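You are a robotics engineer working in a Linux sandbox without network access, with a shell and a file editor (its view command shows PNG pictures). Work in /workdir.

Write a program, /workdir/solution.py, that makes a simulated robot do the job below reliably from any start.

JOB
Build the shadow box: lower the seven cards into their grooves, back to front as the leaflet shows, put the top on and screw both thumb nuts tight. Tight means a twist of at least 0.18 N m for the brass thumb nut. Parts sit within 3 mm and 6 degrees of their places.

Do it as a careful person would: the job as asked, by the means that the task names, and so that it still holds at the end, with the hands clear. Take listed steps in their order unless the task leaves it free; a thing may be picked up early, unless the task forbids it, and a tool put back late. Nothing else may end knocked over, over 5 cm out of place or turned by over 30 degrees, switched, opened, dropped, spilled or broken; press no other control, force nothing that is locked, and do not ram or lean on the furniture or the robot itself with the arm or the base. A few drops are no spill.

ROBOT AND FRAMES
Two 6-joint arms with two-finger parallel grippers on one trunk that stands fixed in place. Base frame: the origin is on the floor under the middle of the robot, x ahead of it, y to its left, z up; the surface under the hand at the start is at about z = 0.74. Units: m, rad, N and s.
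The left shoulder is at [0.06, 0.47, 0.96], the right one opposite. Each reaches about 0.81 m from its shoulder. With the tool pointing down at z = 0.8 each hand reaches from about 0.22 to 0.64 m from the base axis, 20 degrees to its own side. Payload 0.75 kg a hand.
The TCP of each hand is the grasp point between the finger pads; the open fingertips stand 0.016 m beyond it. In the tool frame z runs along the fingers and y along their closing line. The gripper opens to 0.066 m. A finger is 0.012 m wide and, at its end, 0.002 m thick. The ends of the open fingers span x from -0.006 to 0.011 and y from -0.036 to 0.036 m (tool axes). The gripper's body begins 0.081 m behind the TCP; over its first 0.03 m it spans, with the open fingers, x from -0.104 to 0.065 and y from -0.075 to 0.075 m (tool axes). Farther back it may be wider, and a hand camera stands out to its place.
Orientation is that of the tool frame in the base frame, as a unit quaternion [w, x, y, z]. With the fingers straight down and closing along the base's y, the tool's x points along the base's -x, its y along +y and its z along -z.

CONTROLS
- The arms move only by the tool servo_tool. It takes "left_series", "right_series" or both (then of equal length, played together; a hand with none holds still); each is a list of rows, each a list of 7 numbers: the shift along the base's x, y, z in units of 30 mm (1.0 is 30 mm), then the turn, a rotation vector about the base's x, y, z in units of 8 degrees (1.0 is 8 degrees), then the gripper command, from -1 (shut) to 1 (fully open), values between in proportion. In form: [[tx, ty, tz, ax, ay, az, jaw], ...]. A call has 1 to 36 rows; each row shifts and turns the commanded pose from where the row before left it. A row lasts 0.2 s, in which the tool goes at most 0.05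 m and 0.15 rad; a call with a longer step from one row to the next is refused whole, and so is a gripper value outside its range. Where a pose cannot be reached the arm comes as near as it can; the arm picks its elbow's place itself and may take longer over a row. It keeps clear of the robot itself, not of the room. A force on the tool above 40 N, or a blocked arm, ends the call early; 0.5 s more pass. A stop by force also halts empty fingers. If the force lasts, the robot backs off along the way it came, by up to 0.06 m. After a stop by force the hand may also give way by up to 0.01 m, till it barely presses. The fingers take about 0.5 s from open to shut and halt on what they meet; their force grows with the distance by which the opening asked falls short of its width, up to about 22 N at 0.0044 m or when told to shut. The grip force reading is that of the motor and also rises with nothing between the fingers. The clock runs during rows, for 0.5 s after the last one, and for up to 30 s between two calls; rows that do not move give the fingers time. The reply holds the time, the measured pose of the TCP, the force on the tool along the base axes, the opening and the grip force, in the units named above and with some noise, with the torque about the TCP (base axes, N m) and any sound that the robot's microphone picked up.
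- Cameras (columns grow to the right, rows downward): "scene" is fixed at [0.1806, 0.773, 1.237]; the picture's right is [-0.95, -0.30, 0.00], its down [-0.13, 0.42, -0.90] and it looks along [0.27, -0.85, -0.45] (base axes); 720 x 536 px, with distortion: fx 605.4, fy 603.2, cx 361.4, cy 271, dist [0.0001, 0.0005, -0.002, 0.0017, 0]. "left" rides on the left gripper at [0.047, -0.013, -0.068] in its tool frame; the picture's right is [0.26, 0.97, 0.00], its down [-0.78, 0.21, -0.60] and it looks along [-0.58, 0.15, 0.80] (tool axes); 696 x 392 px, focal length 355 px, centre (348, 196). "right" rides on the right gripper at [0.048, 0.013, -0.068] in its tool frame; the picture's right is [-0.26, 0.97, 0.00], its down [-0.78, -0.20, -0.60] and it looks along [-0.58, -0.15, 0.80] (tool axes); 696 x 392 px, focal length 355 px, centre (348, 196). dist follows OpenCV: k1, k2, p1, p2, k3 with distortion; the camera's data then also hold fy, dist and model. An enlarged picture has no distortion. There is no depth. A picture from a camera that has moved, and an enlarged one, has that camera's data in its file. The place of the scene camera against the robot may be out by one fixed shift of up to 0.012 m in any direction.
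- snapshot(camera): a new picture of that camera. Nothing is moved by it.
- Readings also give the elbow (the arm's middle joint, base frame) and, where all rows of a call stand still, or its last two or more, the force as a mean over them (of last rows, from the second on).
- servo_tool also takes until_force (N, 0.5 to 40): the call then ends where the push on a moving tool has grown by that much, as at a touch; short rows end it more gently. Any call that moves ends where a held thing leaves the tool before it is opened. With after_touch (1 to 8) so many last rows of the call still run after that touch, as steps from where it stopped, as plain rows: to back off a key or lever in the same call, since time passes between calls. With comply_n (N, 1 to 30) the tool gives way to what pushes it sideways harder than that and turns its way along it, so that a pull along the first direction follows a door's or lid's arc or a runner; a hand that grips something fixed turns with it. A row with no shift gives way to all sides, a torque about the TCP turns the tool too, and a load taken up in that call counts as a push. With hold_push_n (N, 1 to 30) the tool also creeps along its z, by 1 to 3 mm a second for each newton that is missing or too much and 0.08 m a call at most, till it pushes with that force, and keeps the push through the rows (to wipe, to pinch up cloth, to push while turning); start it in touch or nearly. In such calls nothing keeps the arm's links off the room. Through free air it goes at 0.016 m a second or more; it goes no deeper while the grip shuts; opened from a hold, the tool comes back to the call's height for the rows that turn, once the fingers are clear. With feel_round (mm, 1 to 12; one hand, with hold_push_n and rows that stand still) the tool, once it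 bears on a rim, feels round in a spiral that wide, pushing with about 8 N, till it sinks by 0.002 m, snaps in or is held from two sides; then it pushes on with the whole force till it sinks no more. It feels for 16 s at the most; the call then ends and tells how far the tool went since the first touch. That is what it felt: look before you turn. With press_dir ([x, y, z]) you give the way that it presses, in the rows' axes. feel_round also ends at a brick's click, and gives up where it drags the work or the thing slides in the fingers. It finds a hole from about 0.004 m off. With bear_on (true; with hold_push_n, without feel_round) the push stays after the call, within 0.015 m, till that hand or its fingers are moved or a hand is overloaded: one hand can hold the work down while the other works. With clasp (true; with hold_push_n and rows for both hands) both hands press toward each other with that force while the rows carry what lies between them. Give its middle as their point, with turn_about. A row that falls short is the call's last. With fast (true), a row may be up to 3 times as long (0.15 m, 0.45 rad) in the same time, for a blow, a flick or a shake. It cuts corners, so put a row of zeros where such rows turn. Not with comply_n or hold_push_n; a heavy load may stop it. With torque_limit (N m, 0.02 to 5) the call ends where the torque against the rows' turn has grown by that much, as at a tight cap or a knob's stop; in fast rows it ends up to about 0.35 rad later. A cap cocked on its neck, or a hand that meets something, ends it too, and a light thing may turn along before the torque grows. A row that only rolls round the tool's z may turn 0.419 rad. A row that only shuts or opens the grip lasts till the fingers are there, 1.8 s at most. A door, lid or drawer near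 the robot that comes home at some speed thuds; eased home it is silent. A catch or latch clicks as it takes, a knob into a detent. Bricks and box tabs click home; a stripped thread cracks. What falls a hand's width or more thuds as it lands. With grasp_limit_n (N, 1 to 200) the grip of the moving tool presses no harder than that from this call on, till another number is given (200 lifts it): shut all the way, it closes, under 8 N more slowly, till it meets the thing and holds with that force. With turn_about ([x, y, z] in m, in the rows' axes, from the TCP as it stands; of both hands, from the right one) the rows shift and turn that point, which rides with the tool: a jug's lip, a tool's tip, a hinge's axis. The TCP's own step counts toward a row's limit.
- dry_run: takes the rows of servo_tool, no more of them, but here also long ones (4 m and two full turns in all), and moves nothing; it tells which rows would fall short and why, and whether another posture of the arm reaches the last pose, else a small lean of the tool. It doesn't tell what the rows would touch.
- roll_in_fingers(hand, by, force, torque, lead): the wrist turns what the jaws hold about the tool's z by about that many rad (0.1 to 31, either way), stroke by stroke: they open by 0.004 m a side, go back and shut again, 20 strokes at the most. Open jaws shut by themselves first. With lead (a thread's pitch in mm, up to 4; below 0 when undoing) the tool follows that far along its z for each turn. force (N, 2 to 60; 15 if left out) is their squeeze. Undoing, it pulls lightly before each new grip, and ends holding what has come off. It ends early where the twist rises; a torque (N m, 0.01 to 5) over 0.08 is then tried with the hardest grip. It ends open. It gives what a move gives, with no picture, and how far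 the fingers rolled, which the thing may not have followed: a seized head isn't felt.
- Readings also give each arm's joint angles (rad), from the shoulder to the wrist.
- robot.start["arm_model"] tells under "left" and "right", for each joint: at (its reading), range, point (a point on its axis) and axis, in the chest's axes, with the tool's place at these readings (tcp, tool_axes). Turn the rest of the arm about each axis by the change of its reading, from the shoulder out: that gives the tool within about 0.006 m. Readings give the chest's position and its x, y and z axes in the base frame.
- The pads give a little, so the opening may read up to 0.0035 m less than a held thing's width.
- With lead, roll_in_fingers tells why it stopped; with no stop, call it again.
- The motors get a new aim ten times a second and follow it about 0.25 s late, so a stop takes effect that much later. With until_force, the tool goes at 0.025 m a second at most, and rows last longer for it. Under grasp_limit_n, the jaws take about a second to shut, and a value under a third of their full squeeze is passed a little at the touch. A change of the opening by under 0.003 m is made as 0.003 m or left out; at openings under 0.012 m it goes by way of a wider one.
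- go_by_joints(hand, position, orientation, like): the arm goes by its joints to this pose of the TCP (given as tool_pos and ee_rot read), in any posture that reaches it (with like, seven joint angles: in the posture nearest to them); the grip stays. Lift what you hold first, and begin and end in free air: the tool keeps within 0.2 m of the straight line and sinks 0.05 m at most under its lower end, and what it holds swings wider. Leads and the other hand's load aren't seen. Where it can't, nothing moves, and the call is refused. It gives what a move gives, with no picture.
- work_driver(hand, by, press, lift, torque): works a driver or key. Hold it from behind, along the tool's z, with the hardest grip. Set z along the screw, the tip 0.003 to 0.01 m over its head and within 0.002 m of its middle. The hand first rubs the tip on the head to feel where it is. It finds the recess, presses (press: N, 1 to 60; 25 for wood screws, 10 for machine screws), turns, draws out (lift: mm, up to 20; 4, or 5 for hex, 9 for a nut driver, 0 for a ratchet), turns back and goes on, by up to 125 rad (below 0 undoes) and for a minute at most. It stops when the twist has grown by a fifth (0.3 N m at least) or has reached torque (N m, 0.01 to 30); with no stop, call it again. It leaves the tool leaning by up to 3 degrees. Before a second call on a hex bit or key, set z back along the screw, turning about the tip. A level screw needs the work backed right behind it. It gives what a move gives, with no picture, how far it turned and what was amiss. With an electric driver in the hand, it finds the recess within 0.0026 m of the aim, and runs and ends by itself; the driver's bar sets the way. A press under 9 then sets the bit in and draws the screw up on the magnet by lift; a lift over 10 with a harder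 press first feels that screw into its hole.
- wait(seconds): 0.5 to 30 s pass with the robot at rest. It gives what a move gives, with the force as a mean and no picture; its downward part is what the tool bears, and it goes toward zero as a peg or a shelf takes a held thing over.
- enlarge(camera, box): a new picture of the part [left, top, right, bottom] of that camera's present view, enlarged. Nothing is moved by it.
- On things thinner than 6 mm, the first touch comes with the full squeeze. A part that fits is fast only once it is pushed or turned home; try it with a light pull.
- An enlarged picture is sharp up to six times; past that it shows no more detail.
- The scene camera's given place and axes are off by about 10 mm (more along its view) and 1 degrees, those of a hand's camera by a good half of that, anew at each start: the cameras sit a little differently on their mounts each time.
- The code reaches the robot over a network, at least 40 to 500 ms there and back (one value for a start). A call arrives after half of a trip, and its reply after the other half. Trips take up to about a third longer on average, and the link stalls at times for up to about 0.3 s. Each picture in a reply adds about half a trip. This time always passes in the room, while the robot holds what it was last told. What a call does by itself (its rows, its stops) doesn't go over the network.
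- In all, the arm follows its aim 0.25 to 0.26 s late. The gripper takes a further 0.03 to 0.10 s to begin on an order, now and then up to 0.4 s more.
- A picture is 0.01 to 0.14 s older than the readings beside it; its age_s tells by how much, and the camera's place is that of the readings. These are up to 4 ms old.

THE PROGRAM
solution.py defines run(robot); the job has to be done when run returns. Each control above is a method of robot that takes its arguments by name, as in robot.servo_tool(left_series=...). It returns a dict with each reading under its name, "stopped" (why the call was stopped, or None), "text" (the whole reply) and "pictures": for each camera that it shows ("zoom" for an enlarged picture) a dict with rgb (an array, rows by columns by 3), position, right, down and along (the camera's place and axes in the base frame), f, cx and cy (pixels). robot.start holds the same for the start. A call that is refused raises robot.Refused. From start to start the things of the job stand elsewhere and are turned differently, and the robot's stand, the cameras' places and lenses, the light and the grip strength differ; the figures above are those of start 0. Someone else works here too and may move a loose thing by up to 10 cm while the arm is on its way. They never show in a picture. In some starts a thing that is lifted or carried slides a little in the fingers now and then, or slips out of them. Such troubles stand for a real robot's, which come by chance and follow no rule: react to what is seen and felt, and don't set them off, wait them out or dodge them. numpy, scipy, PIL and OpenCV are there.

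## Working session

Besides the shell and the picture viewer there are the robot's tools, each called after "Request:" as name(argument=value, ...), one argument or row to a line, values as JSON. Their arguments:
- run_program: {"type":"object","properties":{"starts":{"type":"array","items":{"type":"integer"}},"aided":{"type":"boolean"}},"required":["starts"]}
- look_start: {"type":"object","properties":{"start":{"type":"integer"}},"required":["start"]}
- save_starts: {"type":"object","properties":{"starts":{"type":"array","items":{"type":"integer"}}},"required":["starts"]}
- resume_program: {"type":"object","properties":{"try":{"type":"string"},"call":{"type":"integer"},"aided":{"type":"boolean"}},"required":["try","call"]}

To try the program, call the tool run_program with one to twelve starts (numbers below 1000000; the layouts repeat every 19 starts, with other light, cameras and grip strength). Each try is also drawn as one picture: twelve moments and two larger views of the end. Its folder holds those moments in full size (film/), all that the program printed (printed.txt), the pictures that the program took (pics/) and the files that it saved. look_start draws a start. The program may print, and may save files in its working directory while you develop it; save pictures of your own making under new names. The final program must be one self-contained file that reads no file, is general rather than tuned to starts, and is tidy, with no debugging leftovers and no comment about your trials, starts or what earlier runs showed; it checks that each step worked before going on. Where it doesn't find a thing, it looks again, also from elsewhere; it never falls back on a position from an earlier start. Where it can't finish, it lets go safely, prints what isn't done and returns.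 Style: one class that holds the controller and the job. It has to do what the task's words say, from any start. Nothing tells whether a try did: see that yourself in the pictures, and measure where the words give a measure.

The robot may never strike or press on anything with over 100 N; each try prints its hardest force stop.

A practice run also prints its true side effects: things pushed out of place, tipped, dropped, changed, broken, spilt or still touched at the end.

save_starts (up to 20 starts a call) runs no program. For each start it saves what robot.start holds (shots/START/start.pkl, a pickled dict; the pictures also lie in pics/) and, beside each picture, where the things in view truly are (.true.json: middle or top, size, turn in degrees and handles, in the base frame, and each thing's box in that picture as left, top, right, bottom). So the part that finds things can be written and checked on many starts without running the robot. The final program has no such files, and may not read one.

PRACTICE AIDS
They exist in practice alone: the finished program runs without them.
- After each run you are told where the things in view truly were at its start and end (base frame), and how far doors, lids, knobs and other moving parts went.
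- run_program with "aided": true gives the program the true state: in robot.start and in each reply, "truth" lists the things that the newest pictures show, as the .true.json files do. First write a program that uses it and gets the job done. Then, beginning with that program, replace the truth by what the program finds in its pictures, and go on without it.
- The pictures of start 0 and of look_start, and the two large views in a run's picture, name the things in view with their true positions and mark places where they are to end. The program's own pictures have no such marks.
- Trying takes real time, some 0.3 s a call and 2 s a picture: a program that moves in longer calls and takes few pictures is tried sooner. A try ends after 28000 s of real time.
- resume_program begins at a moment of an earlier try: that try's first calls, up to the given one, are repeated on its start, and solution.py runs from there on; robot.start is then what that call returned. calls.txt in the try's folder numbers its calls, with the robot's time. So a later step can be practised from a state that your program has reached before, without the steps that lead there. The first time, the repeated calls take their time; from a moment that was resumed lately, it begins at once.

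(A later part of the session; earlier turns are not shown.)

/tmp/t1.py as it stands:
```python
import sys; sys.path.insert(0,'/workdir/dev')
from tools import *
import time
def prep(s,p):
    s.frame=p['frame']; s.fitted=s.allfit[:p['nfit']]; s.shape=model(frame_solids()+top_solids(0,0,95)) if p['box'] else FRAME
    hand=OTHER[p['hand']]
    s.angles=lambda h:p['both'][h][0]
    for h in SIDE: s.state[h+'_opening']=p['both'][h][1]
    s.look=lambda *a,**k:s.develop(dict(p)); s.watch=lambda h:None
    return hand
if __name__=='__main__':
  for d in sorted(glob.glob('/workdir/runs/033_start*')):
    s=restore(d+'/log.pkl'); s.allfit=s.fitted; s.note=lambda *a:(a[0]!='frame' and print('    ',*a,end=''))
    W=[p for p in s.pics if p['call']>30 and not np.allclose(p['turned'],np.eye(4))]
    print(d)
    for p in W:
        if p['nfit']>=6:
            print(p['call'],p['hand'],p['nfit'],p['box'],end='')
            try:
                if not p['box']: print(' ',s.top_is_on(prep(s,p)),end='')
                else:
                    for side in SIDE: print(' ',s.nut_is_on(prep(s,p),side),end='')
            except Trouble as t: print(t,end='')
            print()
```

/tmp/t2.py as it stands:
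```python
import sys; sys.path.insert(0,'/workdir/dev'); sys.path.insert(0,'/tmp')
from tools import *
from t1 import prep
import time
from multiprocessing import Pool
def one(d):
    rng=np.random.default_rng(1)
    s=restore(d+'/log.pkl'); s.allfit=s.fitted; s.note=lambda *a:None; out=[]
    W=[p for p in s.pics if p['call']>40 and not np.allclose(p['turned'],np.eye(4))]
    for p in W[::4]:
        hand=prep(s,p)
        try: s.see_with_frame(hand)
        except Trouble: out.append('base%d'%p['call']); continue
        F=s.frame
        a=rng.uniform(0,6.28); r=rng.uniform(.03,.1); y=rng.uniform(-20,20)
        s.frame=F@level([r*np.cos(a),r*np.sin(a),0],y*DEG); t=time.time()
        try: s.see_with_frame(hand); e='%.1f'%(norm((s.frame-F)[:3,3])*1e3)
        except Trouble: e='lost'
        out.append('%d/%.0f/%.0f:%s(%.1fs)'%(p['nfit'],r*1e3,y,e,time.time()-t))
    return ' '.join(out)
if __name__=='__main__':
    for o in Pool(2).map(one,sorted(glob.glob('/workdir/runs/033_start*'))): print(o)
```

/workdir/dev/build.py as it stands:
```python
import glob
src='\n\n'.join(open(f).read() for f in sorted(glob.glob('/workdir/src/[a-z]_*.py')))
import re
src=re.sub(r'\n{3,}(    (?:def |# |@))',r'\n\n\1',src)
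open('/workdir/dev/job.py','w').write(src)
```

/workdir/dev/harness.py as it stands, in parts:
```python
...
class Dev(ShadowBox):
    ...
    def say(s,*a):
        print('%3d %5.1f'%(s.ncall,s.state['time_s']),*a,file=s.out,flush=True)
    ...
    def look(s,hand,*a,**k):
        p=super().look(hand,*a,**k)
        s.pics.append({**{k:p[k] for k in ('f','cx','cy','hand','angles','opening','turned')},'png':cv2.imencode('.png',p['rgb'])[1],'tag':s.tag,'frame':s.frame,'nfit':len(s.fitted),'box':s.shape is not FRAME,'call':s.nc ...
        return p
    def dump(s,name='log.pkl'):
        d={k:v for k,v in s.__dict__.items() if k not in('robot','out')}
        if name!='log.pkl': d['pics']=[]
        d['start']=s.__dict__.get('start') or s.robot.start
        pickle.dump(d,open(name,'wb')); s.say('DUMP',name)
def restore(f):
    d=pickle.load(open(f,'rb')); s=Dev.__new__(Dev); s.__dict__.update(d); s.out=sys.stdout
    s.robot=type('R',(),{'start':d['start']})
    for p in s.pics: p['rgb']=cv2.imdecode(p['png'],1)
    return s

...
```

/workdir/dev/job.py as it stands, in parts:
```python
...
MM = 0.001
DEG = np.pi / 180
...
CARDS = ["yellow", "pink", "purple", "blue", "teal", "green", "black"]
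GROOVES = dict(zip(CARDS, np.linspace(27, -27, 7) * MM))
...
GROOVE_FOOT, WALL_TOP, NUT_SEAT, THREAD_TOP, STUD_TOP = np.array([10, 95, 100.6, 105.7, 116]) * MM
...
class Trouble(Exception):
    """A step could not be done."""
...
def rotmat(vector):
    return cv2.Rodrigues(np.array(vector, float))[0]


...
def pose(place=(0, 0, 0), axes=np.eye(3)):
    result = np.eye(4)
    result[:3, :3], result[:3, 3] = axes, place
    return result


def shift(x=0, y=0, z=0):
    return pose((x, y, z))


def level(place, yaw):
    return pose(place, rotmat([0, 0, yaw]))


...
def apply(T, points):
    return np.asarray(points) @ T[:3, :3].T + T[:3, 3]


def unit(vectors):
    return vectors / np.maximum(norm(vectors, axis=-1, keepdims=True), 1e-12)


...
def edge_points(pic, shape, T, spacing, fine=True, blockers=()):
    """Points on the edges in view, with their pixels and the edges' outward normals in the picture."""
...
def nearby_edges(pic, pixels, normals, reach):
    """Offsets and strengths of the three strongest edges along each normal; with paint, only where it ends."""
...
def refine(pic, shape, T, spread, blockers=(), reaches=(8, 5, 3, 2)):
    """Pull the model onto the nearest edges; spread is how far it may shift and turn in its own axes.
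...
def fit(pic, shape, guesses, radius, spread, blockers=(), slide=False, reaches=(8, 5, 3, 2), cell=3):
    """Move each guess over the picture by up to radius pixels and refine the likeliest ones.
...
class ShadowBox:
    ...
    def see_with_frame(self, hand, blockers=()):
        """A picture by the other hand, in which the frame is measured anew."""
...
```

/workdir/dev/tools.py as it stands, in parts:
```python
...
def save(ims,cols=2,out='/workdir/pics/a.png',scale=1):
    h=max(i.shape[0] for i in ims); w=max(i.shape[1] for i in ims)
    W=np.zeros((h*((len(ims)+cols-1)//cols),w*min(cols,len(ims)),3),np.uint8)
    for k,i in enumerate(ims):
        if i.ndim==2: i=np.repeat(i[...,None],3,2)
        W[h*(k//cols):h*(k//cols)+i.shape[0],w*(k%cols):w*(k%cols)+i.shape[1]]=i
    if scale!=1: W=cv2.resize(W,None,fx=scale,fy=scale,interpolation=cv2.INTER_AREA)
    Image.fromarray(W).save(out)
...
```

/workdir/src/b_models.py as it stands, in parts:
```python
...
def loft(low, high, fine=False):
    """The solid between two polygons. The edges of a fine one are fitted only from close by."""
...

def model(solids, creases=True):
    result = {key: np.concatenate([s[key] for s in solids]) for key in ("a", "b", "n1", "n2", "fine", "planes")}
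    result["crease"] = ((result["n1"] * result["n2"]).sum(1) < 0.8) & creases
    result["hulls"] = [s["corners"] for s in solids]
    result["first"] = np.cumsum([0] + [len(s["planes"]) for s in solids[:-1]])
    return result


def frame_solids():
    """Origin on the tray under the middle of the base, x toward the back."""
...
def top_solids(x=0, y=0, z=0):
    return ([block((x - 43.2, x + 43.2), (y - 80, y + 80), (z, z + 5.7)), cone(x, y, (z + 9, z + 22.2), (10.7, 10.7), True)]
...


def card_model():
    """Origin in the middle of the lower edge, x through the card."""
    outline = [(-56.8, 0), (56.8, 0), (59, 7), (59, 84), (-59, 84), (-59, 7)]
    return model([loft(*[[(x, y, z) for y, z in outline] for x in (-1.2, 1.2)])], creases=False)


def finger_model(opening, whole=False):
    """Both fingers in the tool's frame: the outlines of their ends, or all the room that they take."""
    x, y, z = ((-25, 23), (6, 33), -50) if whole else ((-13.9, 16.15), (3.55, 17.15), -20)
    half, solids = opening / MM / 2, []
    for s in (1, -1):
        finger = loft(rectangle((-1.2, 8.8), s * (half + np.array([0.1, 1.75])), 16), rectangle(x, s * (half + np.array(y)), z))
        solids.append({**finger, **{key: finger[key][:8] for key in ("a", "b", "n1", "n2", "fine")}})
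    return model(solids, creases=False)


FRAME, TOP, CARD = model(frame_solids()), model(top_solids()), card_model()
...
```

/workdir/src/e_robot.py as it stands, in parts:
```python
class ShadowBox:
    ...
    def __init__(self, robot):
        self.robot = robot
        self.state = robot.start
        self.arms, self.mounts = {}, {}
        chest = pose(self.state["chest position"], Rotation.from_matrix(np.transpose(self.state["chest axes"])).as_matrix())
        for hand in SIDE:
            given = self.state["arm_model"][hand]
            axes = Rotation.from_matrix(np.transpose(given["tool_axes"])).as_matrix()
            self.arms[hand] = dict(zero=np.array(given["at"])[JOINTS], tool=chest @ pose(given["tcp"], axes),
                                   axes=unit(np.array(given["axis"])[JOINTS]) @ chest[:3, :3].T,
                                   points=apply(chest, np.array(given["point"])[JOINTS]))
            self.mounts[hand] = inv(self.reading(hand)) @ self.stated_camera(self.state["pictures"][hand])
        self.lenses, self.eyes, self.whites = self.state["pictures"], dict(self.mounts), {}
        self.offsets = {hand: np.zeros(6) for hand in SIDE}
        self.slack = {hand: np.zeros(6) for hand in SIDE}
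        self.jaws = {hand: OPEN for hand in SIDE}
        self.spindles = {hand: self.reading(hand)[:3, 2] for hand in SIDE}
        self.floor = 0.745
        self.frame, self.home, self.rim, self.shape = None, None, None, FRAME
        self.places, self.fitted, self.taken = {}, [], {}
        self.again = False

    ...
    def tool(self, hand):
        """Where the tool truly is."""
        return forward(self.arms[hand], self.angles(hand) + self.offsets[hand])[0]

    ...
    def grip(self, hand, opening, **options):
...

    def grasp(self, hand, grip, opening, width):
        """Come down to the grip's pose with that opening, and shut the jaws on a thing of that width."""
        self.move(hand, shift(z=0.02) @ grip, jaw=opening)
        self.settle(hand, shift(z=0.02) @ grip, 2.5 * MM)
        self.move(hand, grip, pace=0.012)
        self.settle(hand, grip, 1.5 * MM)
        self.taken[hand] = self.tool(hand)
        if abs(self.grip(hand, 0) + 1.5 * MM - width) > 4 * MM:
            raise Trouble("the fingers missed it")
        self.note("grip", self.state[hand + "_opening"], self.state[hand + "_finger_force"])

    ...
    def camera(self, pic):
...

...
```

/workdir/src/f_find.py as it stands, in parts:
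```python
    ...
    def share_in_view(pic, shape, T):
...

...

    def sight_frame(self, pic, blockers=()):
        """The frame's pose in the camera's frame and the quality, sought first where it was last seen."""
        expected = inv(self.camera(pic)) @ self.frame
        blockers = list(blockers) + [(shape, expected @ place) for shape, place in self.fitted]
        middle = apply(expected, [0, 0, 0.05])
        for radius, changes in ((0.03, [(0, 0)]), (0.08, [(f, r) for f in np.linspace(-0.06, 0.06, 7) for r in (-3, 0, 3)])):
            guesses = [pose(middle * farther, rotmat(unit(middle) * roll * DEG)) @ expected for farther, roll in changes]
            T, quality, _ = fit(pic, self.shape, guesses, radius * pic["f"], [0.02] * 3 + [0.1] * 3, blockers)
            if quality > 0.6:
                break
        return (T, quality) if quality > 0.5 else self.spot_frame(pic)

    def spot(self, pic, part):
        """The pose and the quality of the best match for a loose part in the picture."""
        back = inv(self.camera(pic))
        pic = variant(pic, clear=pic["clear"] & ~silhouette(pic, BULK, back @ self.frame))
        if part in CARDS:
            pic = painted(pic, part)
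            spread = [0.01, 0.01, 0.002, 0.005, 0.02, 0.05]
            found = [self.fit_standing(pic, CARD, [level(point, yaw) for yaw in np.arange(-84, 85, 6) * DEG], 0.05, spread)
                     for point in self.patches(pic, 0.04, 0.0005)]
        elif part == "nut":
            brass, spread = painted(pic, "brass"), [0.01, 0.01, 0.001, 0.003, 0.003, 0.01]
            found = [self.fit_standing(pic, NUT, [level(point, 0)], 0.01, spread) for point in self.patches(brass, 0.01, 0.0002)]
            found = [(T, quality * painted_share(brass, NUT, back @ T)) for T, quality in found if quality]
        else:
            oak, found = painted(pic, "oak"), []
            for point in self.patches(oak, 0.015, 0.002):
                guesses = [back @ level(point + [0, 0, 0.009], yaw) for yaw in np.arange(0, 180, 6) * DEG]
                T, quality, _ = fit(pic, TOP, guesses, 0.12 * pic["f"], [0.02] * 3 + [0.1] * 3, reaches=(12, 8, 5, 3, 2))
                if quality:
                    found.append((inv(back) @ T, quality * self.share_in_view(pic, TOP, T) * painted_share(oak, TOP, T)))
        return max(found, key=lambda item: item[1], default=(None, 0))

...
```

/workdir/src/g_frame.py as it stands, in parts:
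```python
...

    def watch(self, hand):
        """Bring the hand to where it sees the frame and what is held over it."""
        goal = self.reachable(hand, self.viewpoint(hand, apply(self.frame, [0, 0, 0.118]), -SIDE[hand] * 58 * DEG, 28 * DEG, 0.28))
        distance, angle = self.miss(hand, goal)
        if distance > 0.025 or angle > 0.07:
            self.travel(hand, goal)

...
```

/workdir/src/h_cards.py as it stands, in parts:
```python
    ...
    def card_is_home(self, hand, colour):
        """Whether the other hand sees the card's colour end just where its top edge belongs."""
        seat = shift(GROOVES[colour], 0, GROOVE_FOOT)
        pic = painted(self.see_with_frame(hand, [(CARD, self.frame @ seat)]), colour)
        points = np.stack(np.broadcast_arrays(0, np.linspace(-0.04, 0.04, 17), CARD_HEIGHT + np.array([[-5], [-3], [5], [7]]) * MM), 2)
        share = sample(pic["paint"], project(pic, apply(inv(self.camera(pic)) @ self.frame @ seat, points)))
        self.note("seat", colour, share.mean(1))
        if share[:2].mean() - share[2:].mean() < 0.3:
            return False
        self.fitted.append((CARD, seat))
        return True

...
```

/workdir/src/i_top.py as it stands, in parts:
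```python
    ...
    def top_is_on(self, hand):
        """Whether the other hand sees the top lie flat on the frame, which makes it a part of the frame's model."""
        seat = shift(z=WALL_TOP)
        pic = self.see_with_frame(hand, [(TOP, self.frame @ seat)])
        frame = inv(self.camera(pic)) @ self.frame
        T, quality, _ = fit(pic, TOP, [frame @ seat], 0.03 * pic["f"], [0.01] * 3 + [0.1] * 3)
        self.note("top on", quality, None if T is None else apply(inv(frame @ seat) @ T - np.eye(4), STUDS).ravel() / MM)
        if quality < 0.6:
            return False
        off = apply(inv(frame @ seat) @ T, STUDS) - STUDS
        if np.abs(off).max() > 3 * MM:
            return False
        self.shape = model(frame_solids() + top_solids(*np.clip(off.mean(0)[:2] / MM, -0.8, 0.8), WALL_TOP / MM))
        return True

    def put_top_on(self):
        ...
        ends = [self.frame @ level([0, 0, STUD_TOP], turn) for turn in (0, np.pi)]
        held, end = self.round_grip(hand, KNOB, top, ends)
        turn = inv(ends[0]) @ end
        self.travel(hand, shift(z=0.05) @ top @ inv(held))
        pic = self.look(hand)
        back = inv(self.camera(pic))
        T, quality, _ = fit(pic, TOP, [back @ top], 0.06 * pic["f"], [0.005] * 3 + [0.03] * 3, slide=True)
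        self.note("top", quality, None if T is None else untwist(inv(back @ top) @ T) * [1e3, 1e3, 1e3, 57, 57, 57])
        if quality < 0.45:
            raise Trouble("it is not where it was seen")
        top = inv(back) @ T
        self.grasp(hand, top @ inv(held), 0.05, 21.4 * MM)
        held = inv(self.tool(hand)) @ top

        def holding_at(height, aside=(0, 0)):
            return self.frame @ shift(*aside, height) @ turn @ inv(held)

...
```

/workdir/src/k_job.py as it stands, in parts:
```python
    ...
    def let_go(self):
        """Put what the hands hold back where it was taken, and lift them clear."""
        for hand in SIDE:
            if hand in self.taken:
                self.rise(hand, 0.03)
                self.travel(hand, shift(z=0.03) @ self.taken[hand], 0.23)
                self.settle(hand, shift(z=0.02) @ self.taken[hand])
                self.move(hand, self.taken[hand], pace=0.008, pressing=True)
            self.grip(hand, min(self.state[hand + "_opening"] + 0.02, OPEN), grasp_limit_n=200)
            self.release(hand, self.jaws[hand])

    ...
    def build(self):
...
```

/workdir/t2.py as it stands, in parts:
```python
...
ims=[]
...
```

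```bash
cd /workdir; python3 - <<'E'
def sub(f,a,b,n=1):
    s=open(f).read(); assert s.count(a)>=1,(f,a); 
    if n==1: assert s.count(a)==1,(f,a,s.count(a))
    open(f,'w').write(s.replace(a,b))
f='src/b_models.py'
sub(f,'''def card_model():
    """Origin in the middle of the lower edge, x through the card."""
    outline = [(-56.8, 0), (56.8, 0), (59, 7), (59, 84), (-59, 84), (-59, 7)]
    return model([loft(*[[(x, y, z) for y, z in outline] for x in (-1.2, 1.2)])], creases=False)
''','''def card_solid(x=0, z=0):
    """Origin in the middle of the lower edge, x through the card."""
    outline = [(-56.8, 0), (56.8, 0), (59, 7), (59, 84), (-59, 84), (-59, 7)]
    return loft(*[[(x + face, y, z + height) for y, height in outline] for face in (-1.2, 1.2)])
''')
sub(f,'''def model(solids, creases=True):''','''def with_edges(solid, count):
    """The solid with only so many of its edges."""
    return {**solid, **{key: solid[key][:count] for key in ("a", "b", "n1", "n2", "fine")}}


def model(solids, creases=True):''')
sub(f,'''        solids.append({**finger, **{key: finger[key][:8] for key in ("a", "b", "n1", "n2", "fine")}})''','''        solids.append(with_edges(finger, 8))''')
sub(f,'card_model()','model([card_solid()], creases=False)')
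f='src/e_robot.py'
sub(f,'''        self.frame, self.home, self.rim, self.shape = None, None, None, FRAME
        self.places, self.fitted, self.taken = {}, [], {}
''','''        self.frame, self.home, self.rim = None, None, None
        self.solids, self.shape = frame_solids(), FRAME
        self.places, self.taken = {}, {}
''')
sub('src/h_cards.py','self.fitted.append((CARD, seat))','self.join([with_edges(card_solid(*seat[::2, 3][:2] / MM), 0)])'.replace('*seat[::2, 3][:2] / MM','GROOVES[colour] / MM, GROOVE_FOOT / MM'))
sub('src/i_top.py','self.shape = model(frame_solids() + top_solids(*np.clip(off.mean(0)[:2] / MM, -0.8, 0.8), WALL_TOP / MM))','self.join(top_solids(*np.clip(off.mean(0)[:2] / MM, -0.8, 0.8), WALL_TOP / MM))')
sub('src/i_top.py','lie flat on the frame, which makes it a part of the frame\'s model.','lie flat on the frame.')
f='src/f_find.py'
s=open(f).read(); i=s.index('    def sight_frame('); j=s.index('    def spot(')
open(f,'w').write(s[:i]+'''    def sight_frame(self, pic, blockers=()):
        """The frame's pose in the camera's frame and the quality, sought ever wider round where it was last seen."""
        expected = inv(self.camera(pic)) @ self.frame
        middle, steps = apply(expected, [0, 0, 0.05]), np.linspace(-0.1, 0.1, 7)
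        misjudged = [pose(middle * farther, rotmat(unit(middle) * roll * DEG)) @ expected for farther in 0.6 * steps for roll in (-3, 0, 3)]
        moved = [expected @ level([x, y, 0], yaw * DEG) for x in steps for y in steps for yaw in range(-30, 31, 6)]
        best = (None, 0)
        for guesses, radius, enough in (([expected], 0.03, 0.6), (misjudged, 0.08, 0.5), (moved, 0.07, 0.5)):
            T, quality, _ = fit(pic, self.shape, guesses, radius * pic["f"], [0.02] * 3 + [0.1] * 3, blockers)
            if quality > best[1] and self.share_in_view(pic, self.shape, T) > 0.3:
                best = (T, quality)
            if best[1] > enough:
                break
        return best

'''+s[j:])
f='src/g_frame.py'
sub(f,'''    def watch(self, hand):''','''    def join(self, solids):
        """Make a part that is in its place a part of the frame's model."""
        self.solids += solids
        self.shape = model(self.solids)

    def watch(self, hand):''')
sub('dev/harness.py',"'nfit':len(s.fitted),'box':s.shape is not FRAME","'nsol':len(s.solids)")
s=open('/tmp/t1.py').read()
s=s.replace("s.fitted=s.allfit[:p['nfit']]; s.shape=model(frame_solids()+top_solids(0,0,95)) if p['box'] else FRAME","s.solids=frame_solids(); s.join([with_edges(card_solid(GROOVES[c]/MM,10),0) for c in CARDS[:p['nfit']]]+(top_solids(-.7,0,95) if p['box'] else []))")
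open('/tmp/t1.py','w').write(s)
s=open('/tmp/t2.py').read()
s=s.replace("s.note=lambda *a:None","Q=[]; s.note=lambda *a:Q.append(a[1])").replace("'%d/%.0f/%.0f:%s(%.1fs)'%(p['nfit'],r*1e3,y,e,time.time()-t)","'%d/%.0f/%.0f:%s(%.2f %.2f)'%(p['nfit'],r*1e3,y,e,Q[-2],Q[-1])")
open('/tmp/t2.py','w').write(s)
E
python3 dev/build.py; time python3 /tmp/t2.py
```

```text
0/97/-14:0.0(0.75 0.75) 1/52/-3:0.0(0.69 0.69) 2/59/2:lost(0.71 0.33) 4/83/2:0.0(0.68 0.69) 5/85/-8:0.0(0.69 0.69) 6/39/-4:0.4(0.73 0.49) 7/48/10:0.0(0.48 0.48) 7/64/19:0.0(0.66 0.66)
0/97/-14:0.0(0.79 0.79) 1/52/-3:lost(0.72 0.43) 2/59/2:lost(0.68 0.41) 3/83/2:0.0(0.73 0.73) 4/85/-8:0.0(0.67 0.67) 6/39/-4:0.5(0.65 0.49) 7/48/10:0.6(0.59 0.48) 7/64/19:0.0(0.65 0.65)
0/97/-14:0.0(0.77 0.77) 1/52/-3:0.0(0.71 0.71) 2/59/2:4.2(0.74 0.47) 4/83/2:0.0(0.70 0.70) 5/85/-8:0.0(0.74 0.74) 6/39/-4:0.1(0.75 0.62) 7/48/10:0.1(0.45 0.45) 7/64/19:0.0(0.68 0.68)
0/97/-14:0.0(0.82 0.82) 1/52/-3:0.0(0.77 0.77) 2/59/2:5.2(0.75 0.48) 4/83/2:lost(0.69 0.23) 5/85/-8:0.0(0.77 0.77) 6/39/-4:0.5(0.75 0.48) 7/48/10:0.1(0.48 0.48)
real	0m42.163s
user	1m21.157s
sys	0m0.839s
```

```bash
cd /workdir; python3 - <<'E'
f='src/f_find.py'
s=open(f).read(); i=s.index('    def sight_frame('); j=s.index('    def spot(')
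open(f,'w').write(s[:i]+'''    def sight_frame(self, pic, blockers=()):
        """The frame's pose in the camera's frame and the quality, sought ever wider round where it was last seen."""
        expected = inv(self.camera(pic)) @ self.frame
        middle, steps = apply(expected, [0, 0, 0.05]), sorted(np.linspace(-0.1, 0.1, 7), key=abs)
        misjudged = [pose(middle * 0.6 * step, rotmat(unit(middle) * roll * DEG)) @ expected for step in steps for roll in (-3, 0, 3)]
        moved = [[expected @ level([x, y, 0], yaw * DEG) for y in steps for yaw in range(-30, 31, 5)] for x in steps]
        best = (None, 0)
        for guesses, radius in [([expected], 0.03), (misjudged, 0.08)] + [(row, 0.07) for row in moved]:
            T, quality, _ = fit(pic, self.shape, guesses, radius * pic["f"], [0.02] * 3 + [0.1] * 3, blockers)
            if quality > best[1] and self.share_in_view(pic, self.shape, T) > 0.3:
                best = refine(pic, self.shape, T, [0.02] * 3 + [0.1] * 3, blockers)[:2]
            if best[1] > 0.6:
                break
        return best

'''+s[j:])
E
python3 dev/build.py; time python3 /tmp/t2.py
```

```text
0/97/-14:0.0(0.75 0.75) 1/52/-3:0.0(0.69 0.69) 2/59/2:0.0(0.71 0.71) 4/83/2:0.0(0.68 0.68) 5/85/-8:0.0(0.69 0.69) 6/39/-4:0.0(0.73 0.73) 7/48/10:0.0(0.48 0.48) 7/64/19:0.0(0.66 0.66)
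0/97/-14:0.0(0.79 0.79) 1/52/-3:5.1(0.72 0.51) 2/59/2:0.0(0.68 0.68) 3/83/2:0.0(0.73 0.73) 4/85/-8:0.0(0.67 0.67) 6/39/-4:0.0(0.65 0.66) 7/48/10:0.1(0.59 0.59) 7/64/19:0.0(0.65 0.64)
0/97/-14:0.0(0.77 0.77) 1/52/-3:0.0(0.71 0.71) 2/59/2:0.0(0.74 0.74) 4/83/2:0.0(0.70 0.70) 5/85/-8:0.0(0.74 0.74) 6/39/-4:0.0(0.75 0.75) 7/48/10:lost(0.45 0.41) 7/64/19:0.0(0.68 0.68)
0/97/-14:0.0(0.82 0.82) 1/52/-3:0.0(0.77 0.77) 2/59/2:0.0(0.75 0.75) 4/83/2:0.0(0.69 0.69) 5/85/-8:0.0(0.77 0.77) 6/39/-4:0.0(0.75 0.75) 7/48/10:0.1(0.48 0.48)
real	0m57.725s
user	1m50.850s
sys	0m1.678s
```

```bash
cd /workdir; cat > /tmp/t3.py <<'E'
import sys; sys.path.insert(0,'/workdir/dev'); sys.path.insert(0,'/tmp')
from tools import *
from t1 import prep
s=restore('/workdir/runs/033_start14/log.pkl'); s.allfit=s.fitted; ims=[]
for c in (246,526):
    p=[p for p in s.pics if p['call']==c][0]; hand=prep(s,p); pic=s.see_with_frame(hand)
    T=inv(s.camera(pic))@s.frame
    pts,px,n=edge_points(pic,s.shape,T,6); off,st=nearby_edges(pic,px,n,2)
    w=(np.minimum(st/.05,1)*np.maximum(1-(off/1.3)**2,0)**2).max(1)
    im=cv2.resize(pic['rgb'],None,fx=2,fy=2,interpolation=cv2.INTER_CUBIC)
    for u,v in zip(px*2+.5,w): cv2.circle(im,tuple(np.int32(u.round()).tolist()),1,(int(255*(1-v)),int(255*v),0),-1)
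    ims.append(im[250:,350:1100])
save(ims)
E
python3 /tmp/t3.py
```

```text
528 999.1 frame 0.606 [-0.62 -1.4   1.77 -0.11  0.1   0.23]
528 999.1 frame 0.576 [-1.88  0.6  -1.48 -0.28  0.53  0.45]
```

View /workdir/pics/a.png

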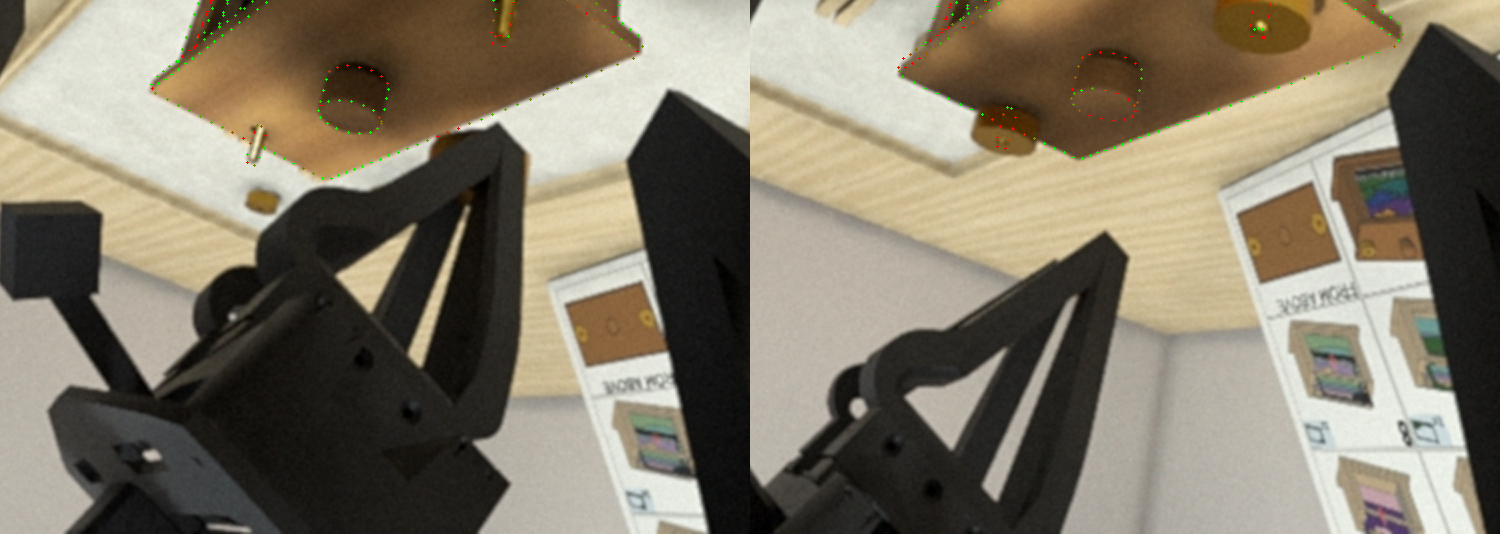

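```bash
cd /workdir; sed -i 's/im\[250:,350:1100\]/im[:450,400:1100]/' /tmp/t3.py; python3 /tmp/t3.py
```

```text
528 999.1 frame 0.606 [-0.62 -1.4   1.77 -0.11  0.1   0.23]
528 999.1 frame 0.576 [-1.88  0.6  -1.48 -0.28  0.53  0.45]
```

View /workdir/pics/a.png

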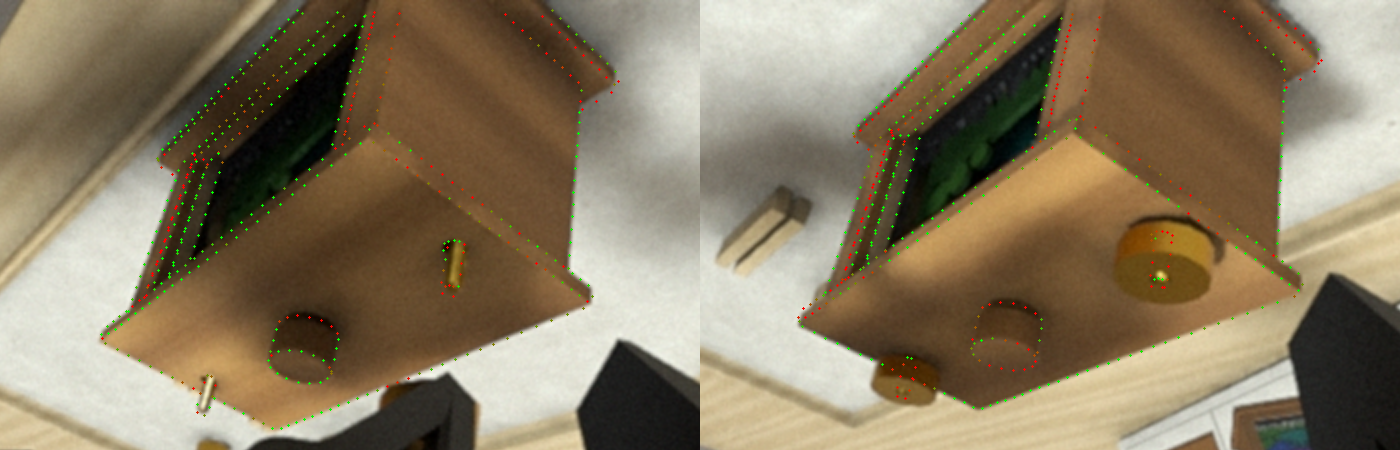

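```bash
cd /workdir; python3 - <<'E'
def sub(f,a,b,n=1):
    s=open(f).read(); assert s.count(a)>=1,(f,a); 
    if n==1: assert s.count(a)==1,(f,a,s.count(a))
    open(f,'w').write(s.replace(a,b))
sub('src/g_frame.py','if quality < 0.45:','if quality < 0.4:')
sub('src/i_top.py','if quality < 0.6:','if quality < 0.62:')
f='src/e_robot.py'
sub(f,'''        self.taken[hand] = self.tool(hand)
        if abs(self.grip(hand, 0) + 1.5 * MM - width) > 4 * MM:
            raise Trouble("the fingers missed it")
''','''        if abs(self.grip(hand, 0) + 1.5 * MM - width) > 4 * MM or self.is_empty(hand):
            raise Trouble("the fingers missed it")
        self.taken[hand] = self.tool(hand)
''')
sub(f,'''    def grasp(self''','''    def is_empty(self, hand):
        return self.state[hand + "_opening"] < 0.4 * MM

    def grasp(self''')
sub('src/k_job.py','if hand in self.taken:','if hand in self.taken and not self.is_empty(hand):')
E
python3 dev/build.py; grep -h " grip " runs/03[35]_start*/log.txt | awk '{print $4}' | sort | uniq -c | head -5;  grep -h " mv " runs/03[35]_start*/log.txt | grep -o "op 0.00[0-9]*" | sort | uniq -c
cat > dev/devtest.py <<'E'
import sys,os; sys.path.insert(0,'/workdir/dev')
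from harness import *
class Stop(Exception): pass
class D(Dev):
    bad={}
    def line_up(s,hand,goal,points,within):
        k=len(s.solids)-len(frame_solids())
        if k in (0,2,3,5) and k not in s.bad:
            s.bad[k]=1; goal=shift(y={0:.009,2:.009,3:-.009,5:.012}[k])@goal; s.say('INDUCED')
            super().line_up(hand,goal,points,within)
            s.move(hand,shift(z=-0.024)@goal,pace=0.008,pressing=True)
            s.skip=True
            return
        return super().line_up(hand,goal,points,within)
    def move(s,hand,*g,**k):
        if getattr(s,'skip',False): s.skip=False; return
        return super().move(hand,*g,**k)
    def put_top_on(s): raise Stop()
def run(robot):
    print(os.getcwd())
    s=D(robot)
    try: s.build()
    except Stop: pass
    finally: s.dump()
E
cp dev/devtest.py solution.py
```

```text
     90 0.001
     17 0.002
     15 0.019
      3 0.02
     15 0.021
     16 op 0.001
    234 op 0.0012
    436 op 0.0013
    104 op 0.0014
    105 op 0.0015
```

Request:
run_program(
  starts=[106,112,115],
)

```text
start 106: the program ran to its end; ended at 435 s after 271 calls; force stops 0; side effects: none; picture: runs/037_start106/film.png
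truly, at the start (base frame, m): black tree card middle [0.41, -0.28, 0.787], turned -90.0 degrees; green meadow card middle [0.405, 0.095, 0.787], turned -90.0 degrees; teal pine wood card middle [0.53, -0.28, 0.787], turned -90.0 degrees; blue hill card middle [0.465, 0.095, 0.787], turned -90.0 degrees; purple mountain card middle [0.47, -0.28, 0.787], turned -90.0 degrees; pink cloud card middle [0.345, 0.095, 0.787], turned -90.0 degrees; yellow sun card middle [0.525, 0.095, 0.787], turned -90.0 degrees; oak top with a knob middle [0.413, 0.274, 0.766], turned 100.0 degrees; brass thumb nut middle [0.505, -0.4, 0.751], turned 90.0 degrees; brass thumb nut middle [0.435, -0.4, 0.751], turned 90.0 degrees; grooved oak frame middle [0.45, -0.09, 0.802], turned -90.0 degrees; shadow box project tray middle [0.43, -0.09, 0.75], turned -90.0 degrees
truly, at the end (base frame, m): black tree card middle [0.329, -0.062, 0.797], turned -91.0 degrees; green meadow card middle [0.338, -0.061, 0.797], turned -91.0 degrees; teal pine wood card middle [0.347, -0.061, 0.797], turned -91.0 degrees; blue hill card middle [0.356, -0.061, 0.797], turned -91.0 degrees; purple mountain card middle [0.365, -0.062, 0.797], turned -91.0 degrees; pink cloud card middle [0.374, -0.061, 0.797], turned -91.0 degrees; yellow sun card middle [0.383, -0.061, 0.797], turned -91.0 degrees; oak top with a knob middle [0.413, 0.273, 0.766], turned 100.0 degrees; brass thumb nut middle [0.505, -0.4, 0.751], turned 90.0 degrees; brass thumb nut middle [0.435, -0.4, 0.751], turned 90.0 degrees; grooved oak frame middle [0.356, -0.061, 0.802], turned -91.0 degrees; shadow box project tray middle [0.43, -0.09, 0.75], turned -90.0 degrees; shadow box leaflet middle [0.746, 0.015, 0.873], turned -89.0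 degrees
/workdir/runs/037_start106

start 112: the program ran to its end; ended at 700 s after 335 calls; force stops 0; side effects: none; picture: runs/037_start112/film.png
truly, at the start (base frame, m): black tree card middle [0.41, -0.28, 0.787], turned -90.0 degrees; green meadow card middle [0.405, 0.095, 0.787], turned -90.0 degrees; teal pine wood card middle [0.53, -0.28, 0.787], turned -90.0 degrees; blue hill card middle [0.465, 0.095, 0.787], turned -90.0 degrees; purple mountain card middle [0.47, -0.28, 0.787], turned -90.0 degrees; pink cloud card middle [0.345, 0.095, 0.787], turned -90.0 degrees; yellow sun card middle [0.525, 0.095, 0.787], turned -90.0 degrees; oak top with a knob middle [0.435, 0.288, 0.767], turned -173.0 degrees; brass thumb nut middle [0.493, -0.414, 0.751], turned -142.0 degrees; brass thumb nut middle [0.428, -0.412, 0.751], turned 4.0 degrees; grooved oak frame middle [0.449, -0.09, 0.802], turned -90.0 degrees; shadow box project tray middle [0.43, -0.09, 0.75], turned -90.0 degrees; shadow box leaflet middle [0.749, -0.027, 0.873], turned -85.0 degrees
truly, at the end (base frame, m): black tree card middle [0.326, -0.076, 0.797], turned -80.0 degrees; green meadow card middle [0.335, -0.074, 0.797], turned -79.0 degrees; teal pine wood card middle [0.344, -0.073, 0.797], turned -79.0 degrees; blue hill card middle [0.352, -0.071, 0.797], turned -79.0 degrees; purple mountain card middle [0.361, -0.07, 0.797], turned -79.0 degrees; pink cloud card middle [0.37, -0.067, 0.797], turned -79.0 degrees; yellow sun card middle [0.38, -0.066, 0.797], turned -79.0 degrees; oak top with a knob middle [0.435, 0.287, 0.767], turned -173.0 degrees; brass thumb nut middle [0.493, -0.414, 0.751], turned -142.0 degrees; brass thumb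 nut middle [0.428, -0.412, 0.751], turned 4.0 degrees; grooved oak frame middle [0.352, -0.071, 0.802], turned -79.0 degrees; shadow box project tray middle [0.43, -0.09, 0.75], turned -90.0 degrees; shadow box leaflet middle [0.749, -0.027, 0.873], turned -85.0 degrees
/workdir/runs/037_start112
Trouble with putting the yellow card in: it does not enter its groove.
Trouble with putting the black card in: it has not gone down its groove.

start 115: the program ran to its end; ended at 510 s after 281 calls; force stops 0; side effects: none; picture: runs/037_start115/film.png
truly, at the start (base frame, m): black tree card middle [0.51, -0.18, 0.787], turned -90.0 degrees; green meadow card middle [0.505, 0.195, 0.787], turned -90.0 degrees; teal pine wood card middle [0.63, -0.18, 0.787], turned -90.0 degrees; blue hill card middle [0.565, 0.195, 0.787], turned -90.0 degrees; purple mountain card middle [0.57, -0.18, 0.787], turned -90.0 degrees; pink cloud card middle [0.445, 0.195, 0.787], turned -90.0 degrees; yellow sun card middle [0.625, 0.195, 0.787], turned -90.0 degrees; oak top with a knob middle [0.505, 0.377, 0.767], turned -41.0 degrees; brass thumb nut middle [0.605, -0.3, 0.751], turned 90.0 degrees; brass thumb nut middle [0.535, -0.3, 0.751], turned 90.0 degrees; grooved oak frame middle [0.549, 0.01, 0.802], turned -90.0 degrees; shadow box project tray middle [0.53, 0.01, 0.75], turned -90.0 degrees
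truly, at the end (base frame, m): black tree card middle [0.417, 0.001, 0.797], turned -86.0 degrees; green meadow card middle [0.425, 0.002, 0.797], turned -86.0 degrees; teal pine wood card middle [0.435, 0.002, 0.797], turned -86.0 degrees; blue hill card middle [0.444, 0.003, 0.797], turned -86.0 degrees; purple mountain card middle [0.452, 0.003, 0.797], turned -86.0 degrees; pink cloud card middle [0.461, 0.004, 0.797], turned -86.0 degrees; yellow sun card middle [0.47, 0.006, 0.797], turned -86.0 degrees; oak top with a knob middle [0.505, 0.377, 0.767], turned -41.0 degrees; brass thumb nut middle [0.605, -0.3, 0.751], turned 90.0 degrees; brass thumb nut middle [0.535, -0.3, 0.751], turned 90.0 degrees; grooved oak frame middle [0.443, 0.003, 0.802], turned -86.0 degrees; shadow box project tray middle [0.53, 0.01, 0.75], turned -90.0 degrees; shadow box leaflet middle [0.806, 0.091, 0.873], turned -92.0 degrees
/workdir/runs/037_start115
```

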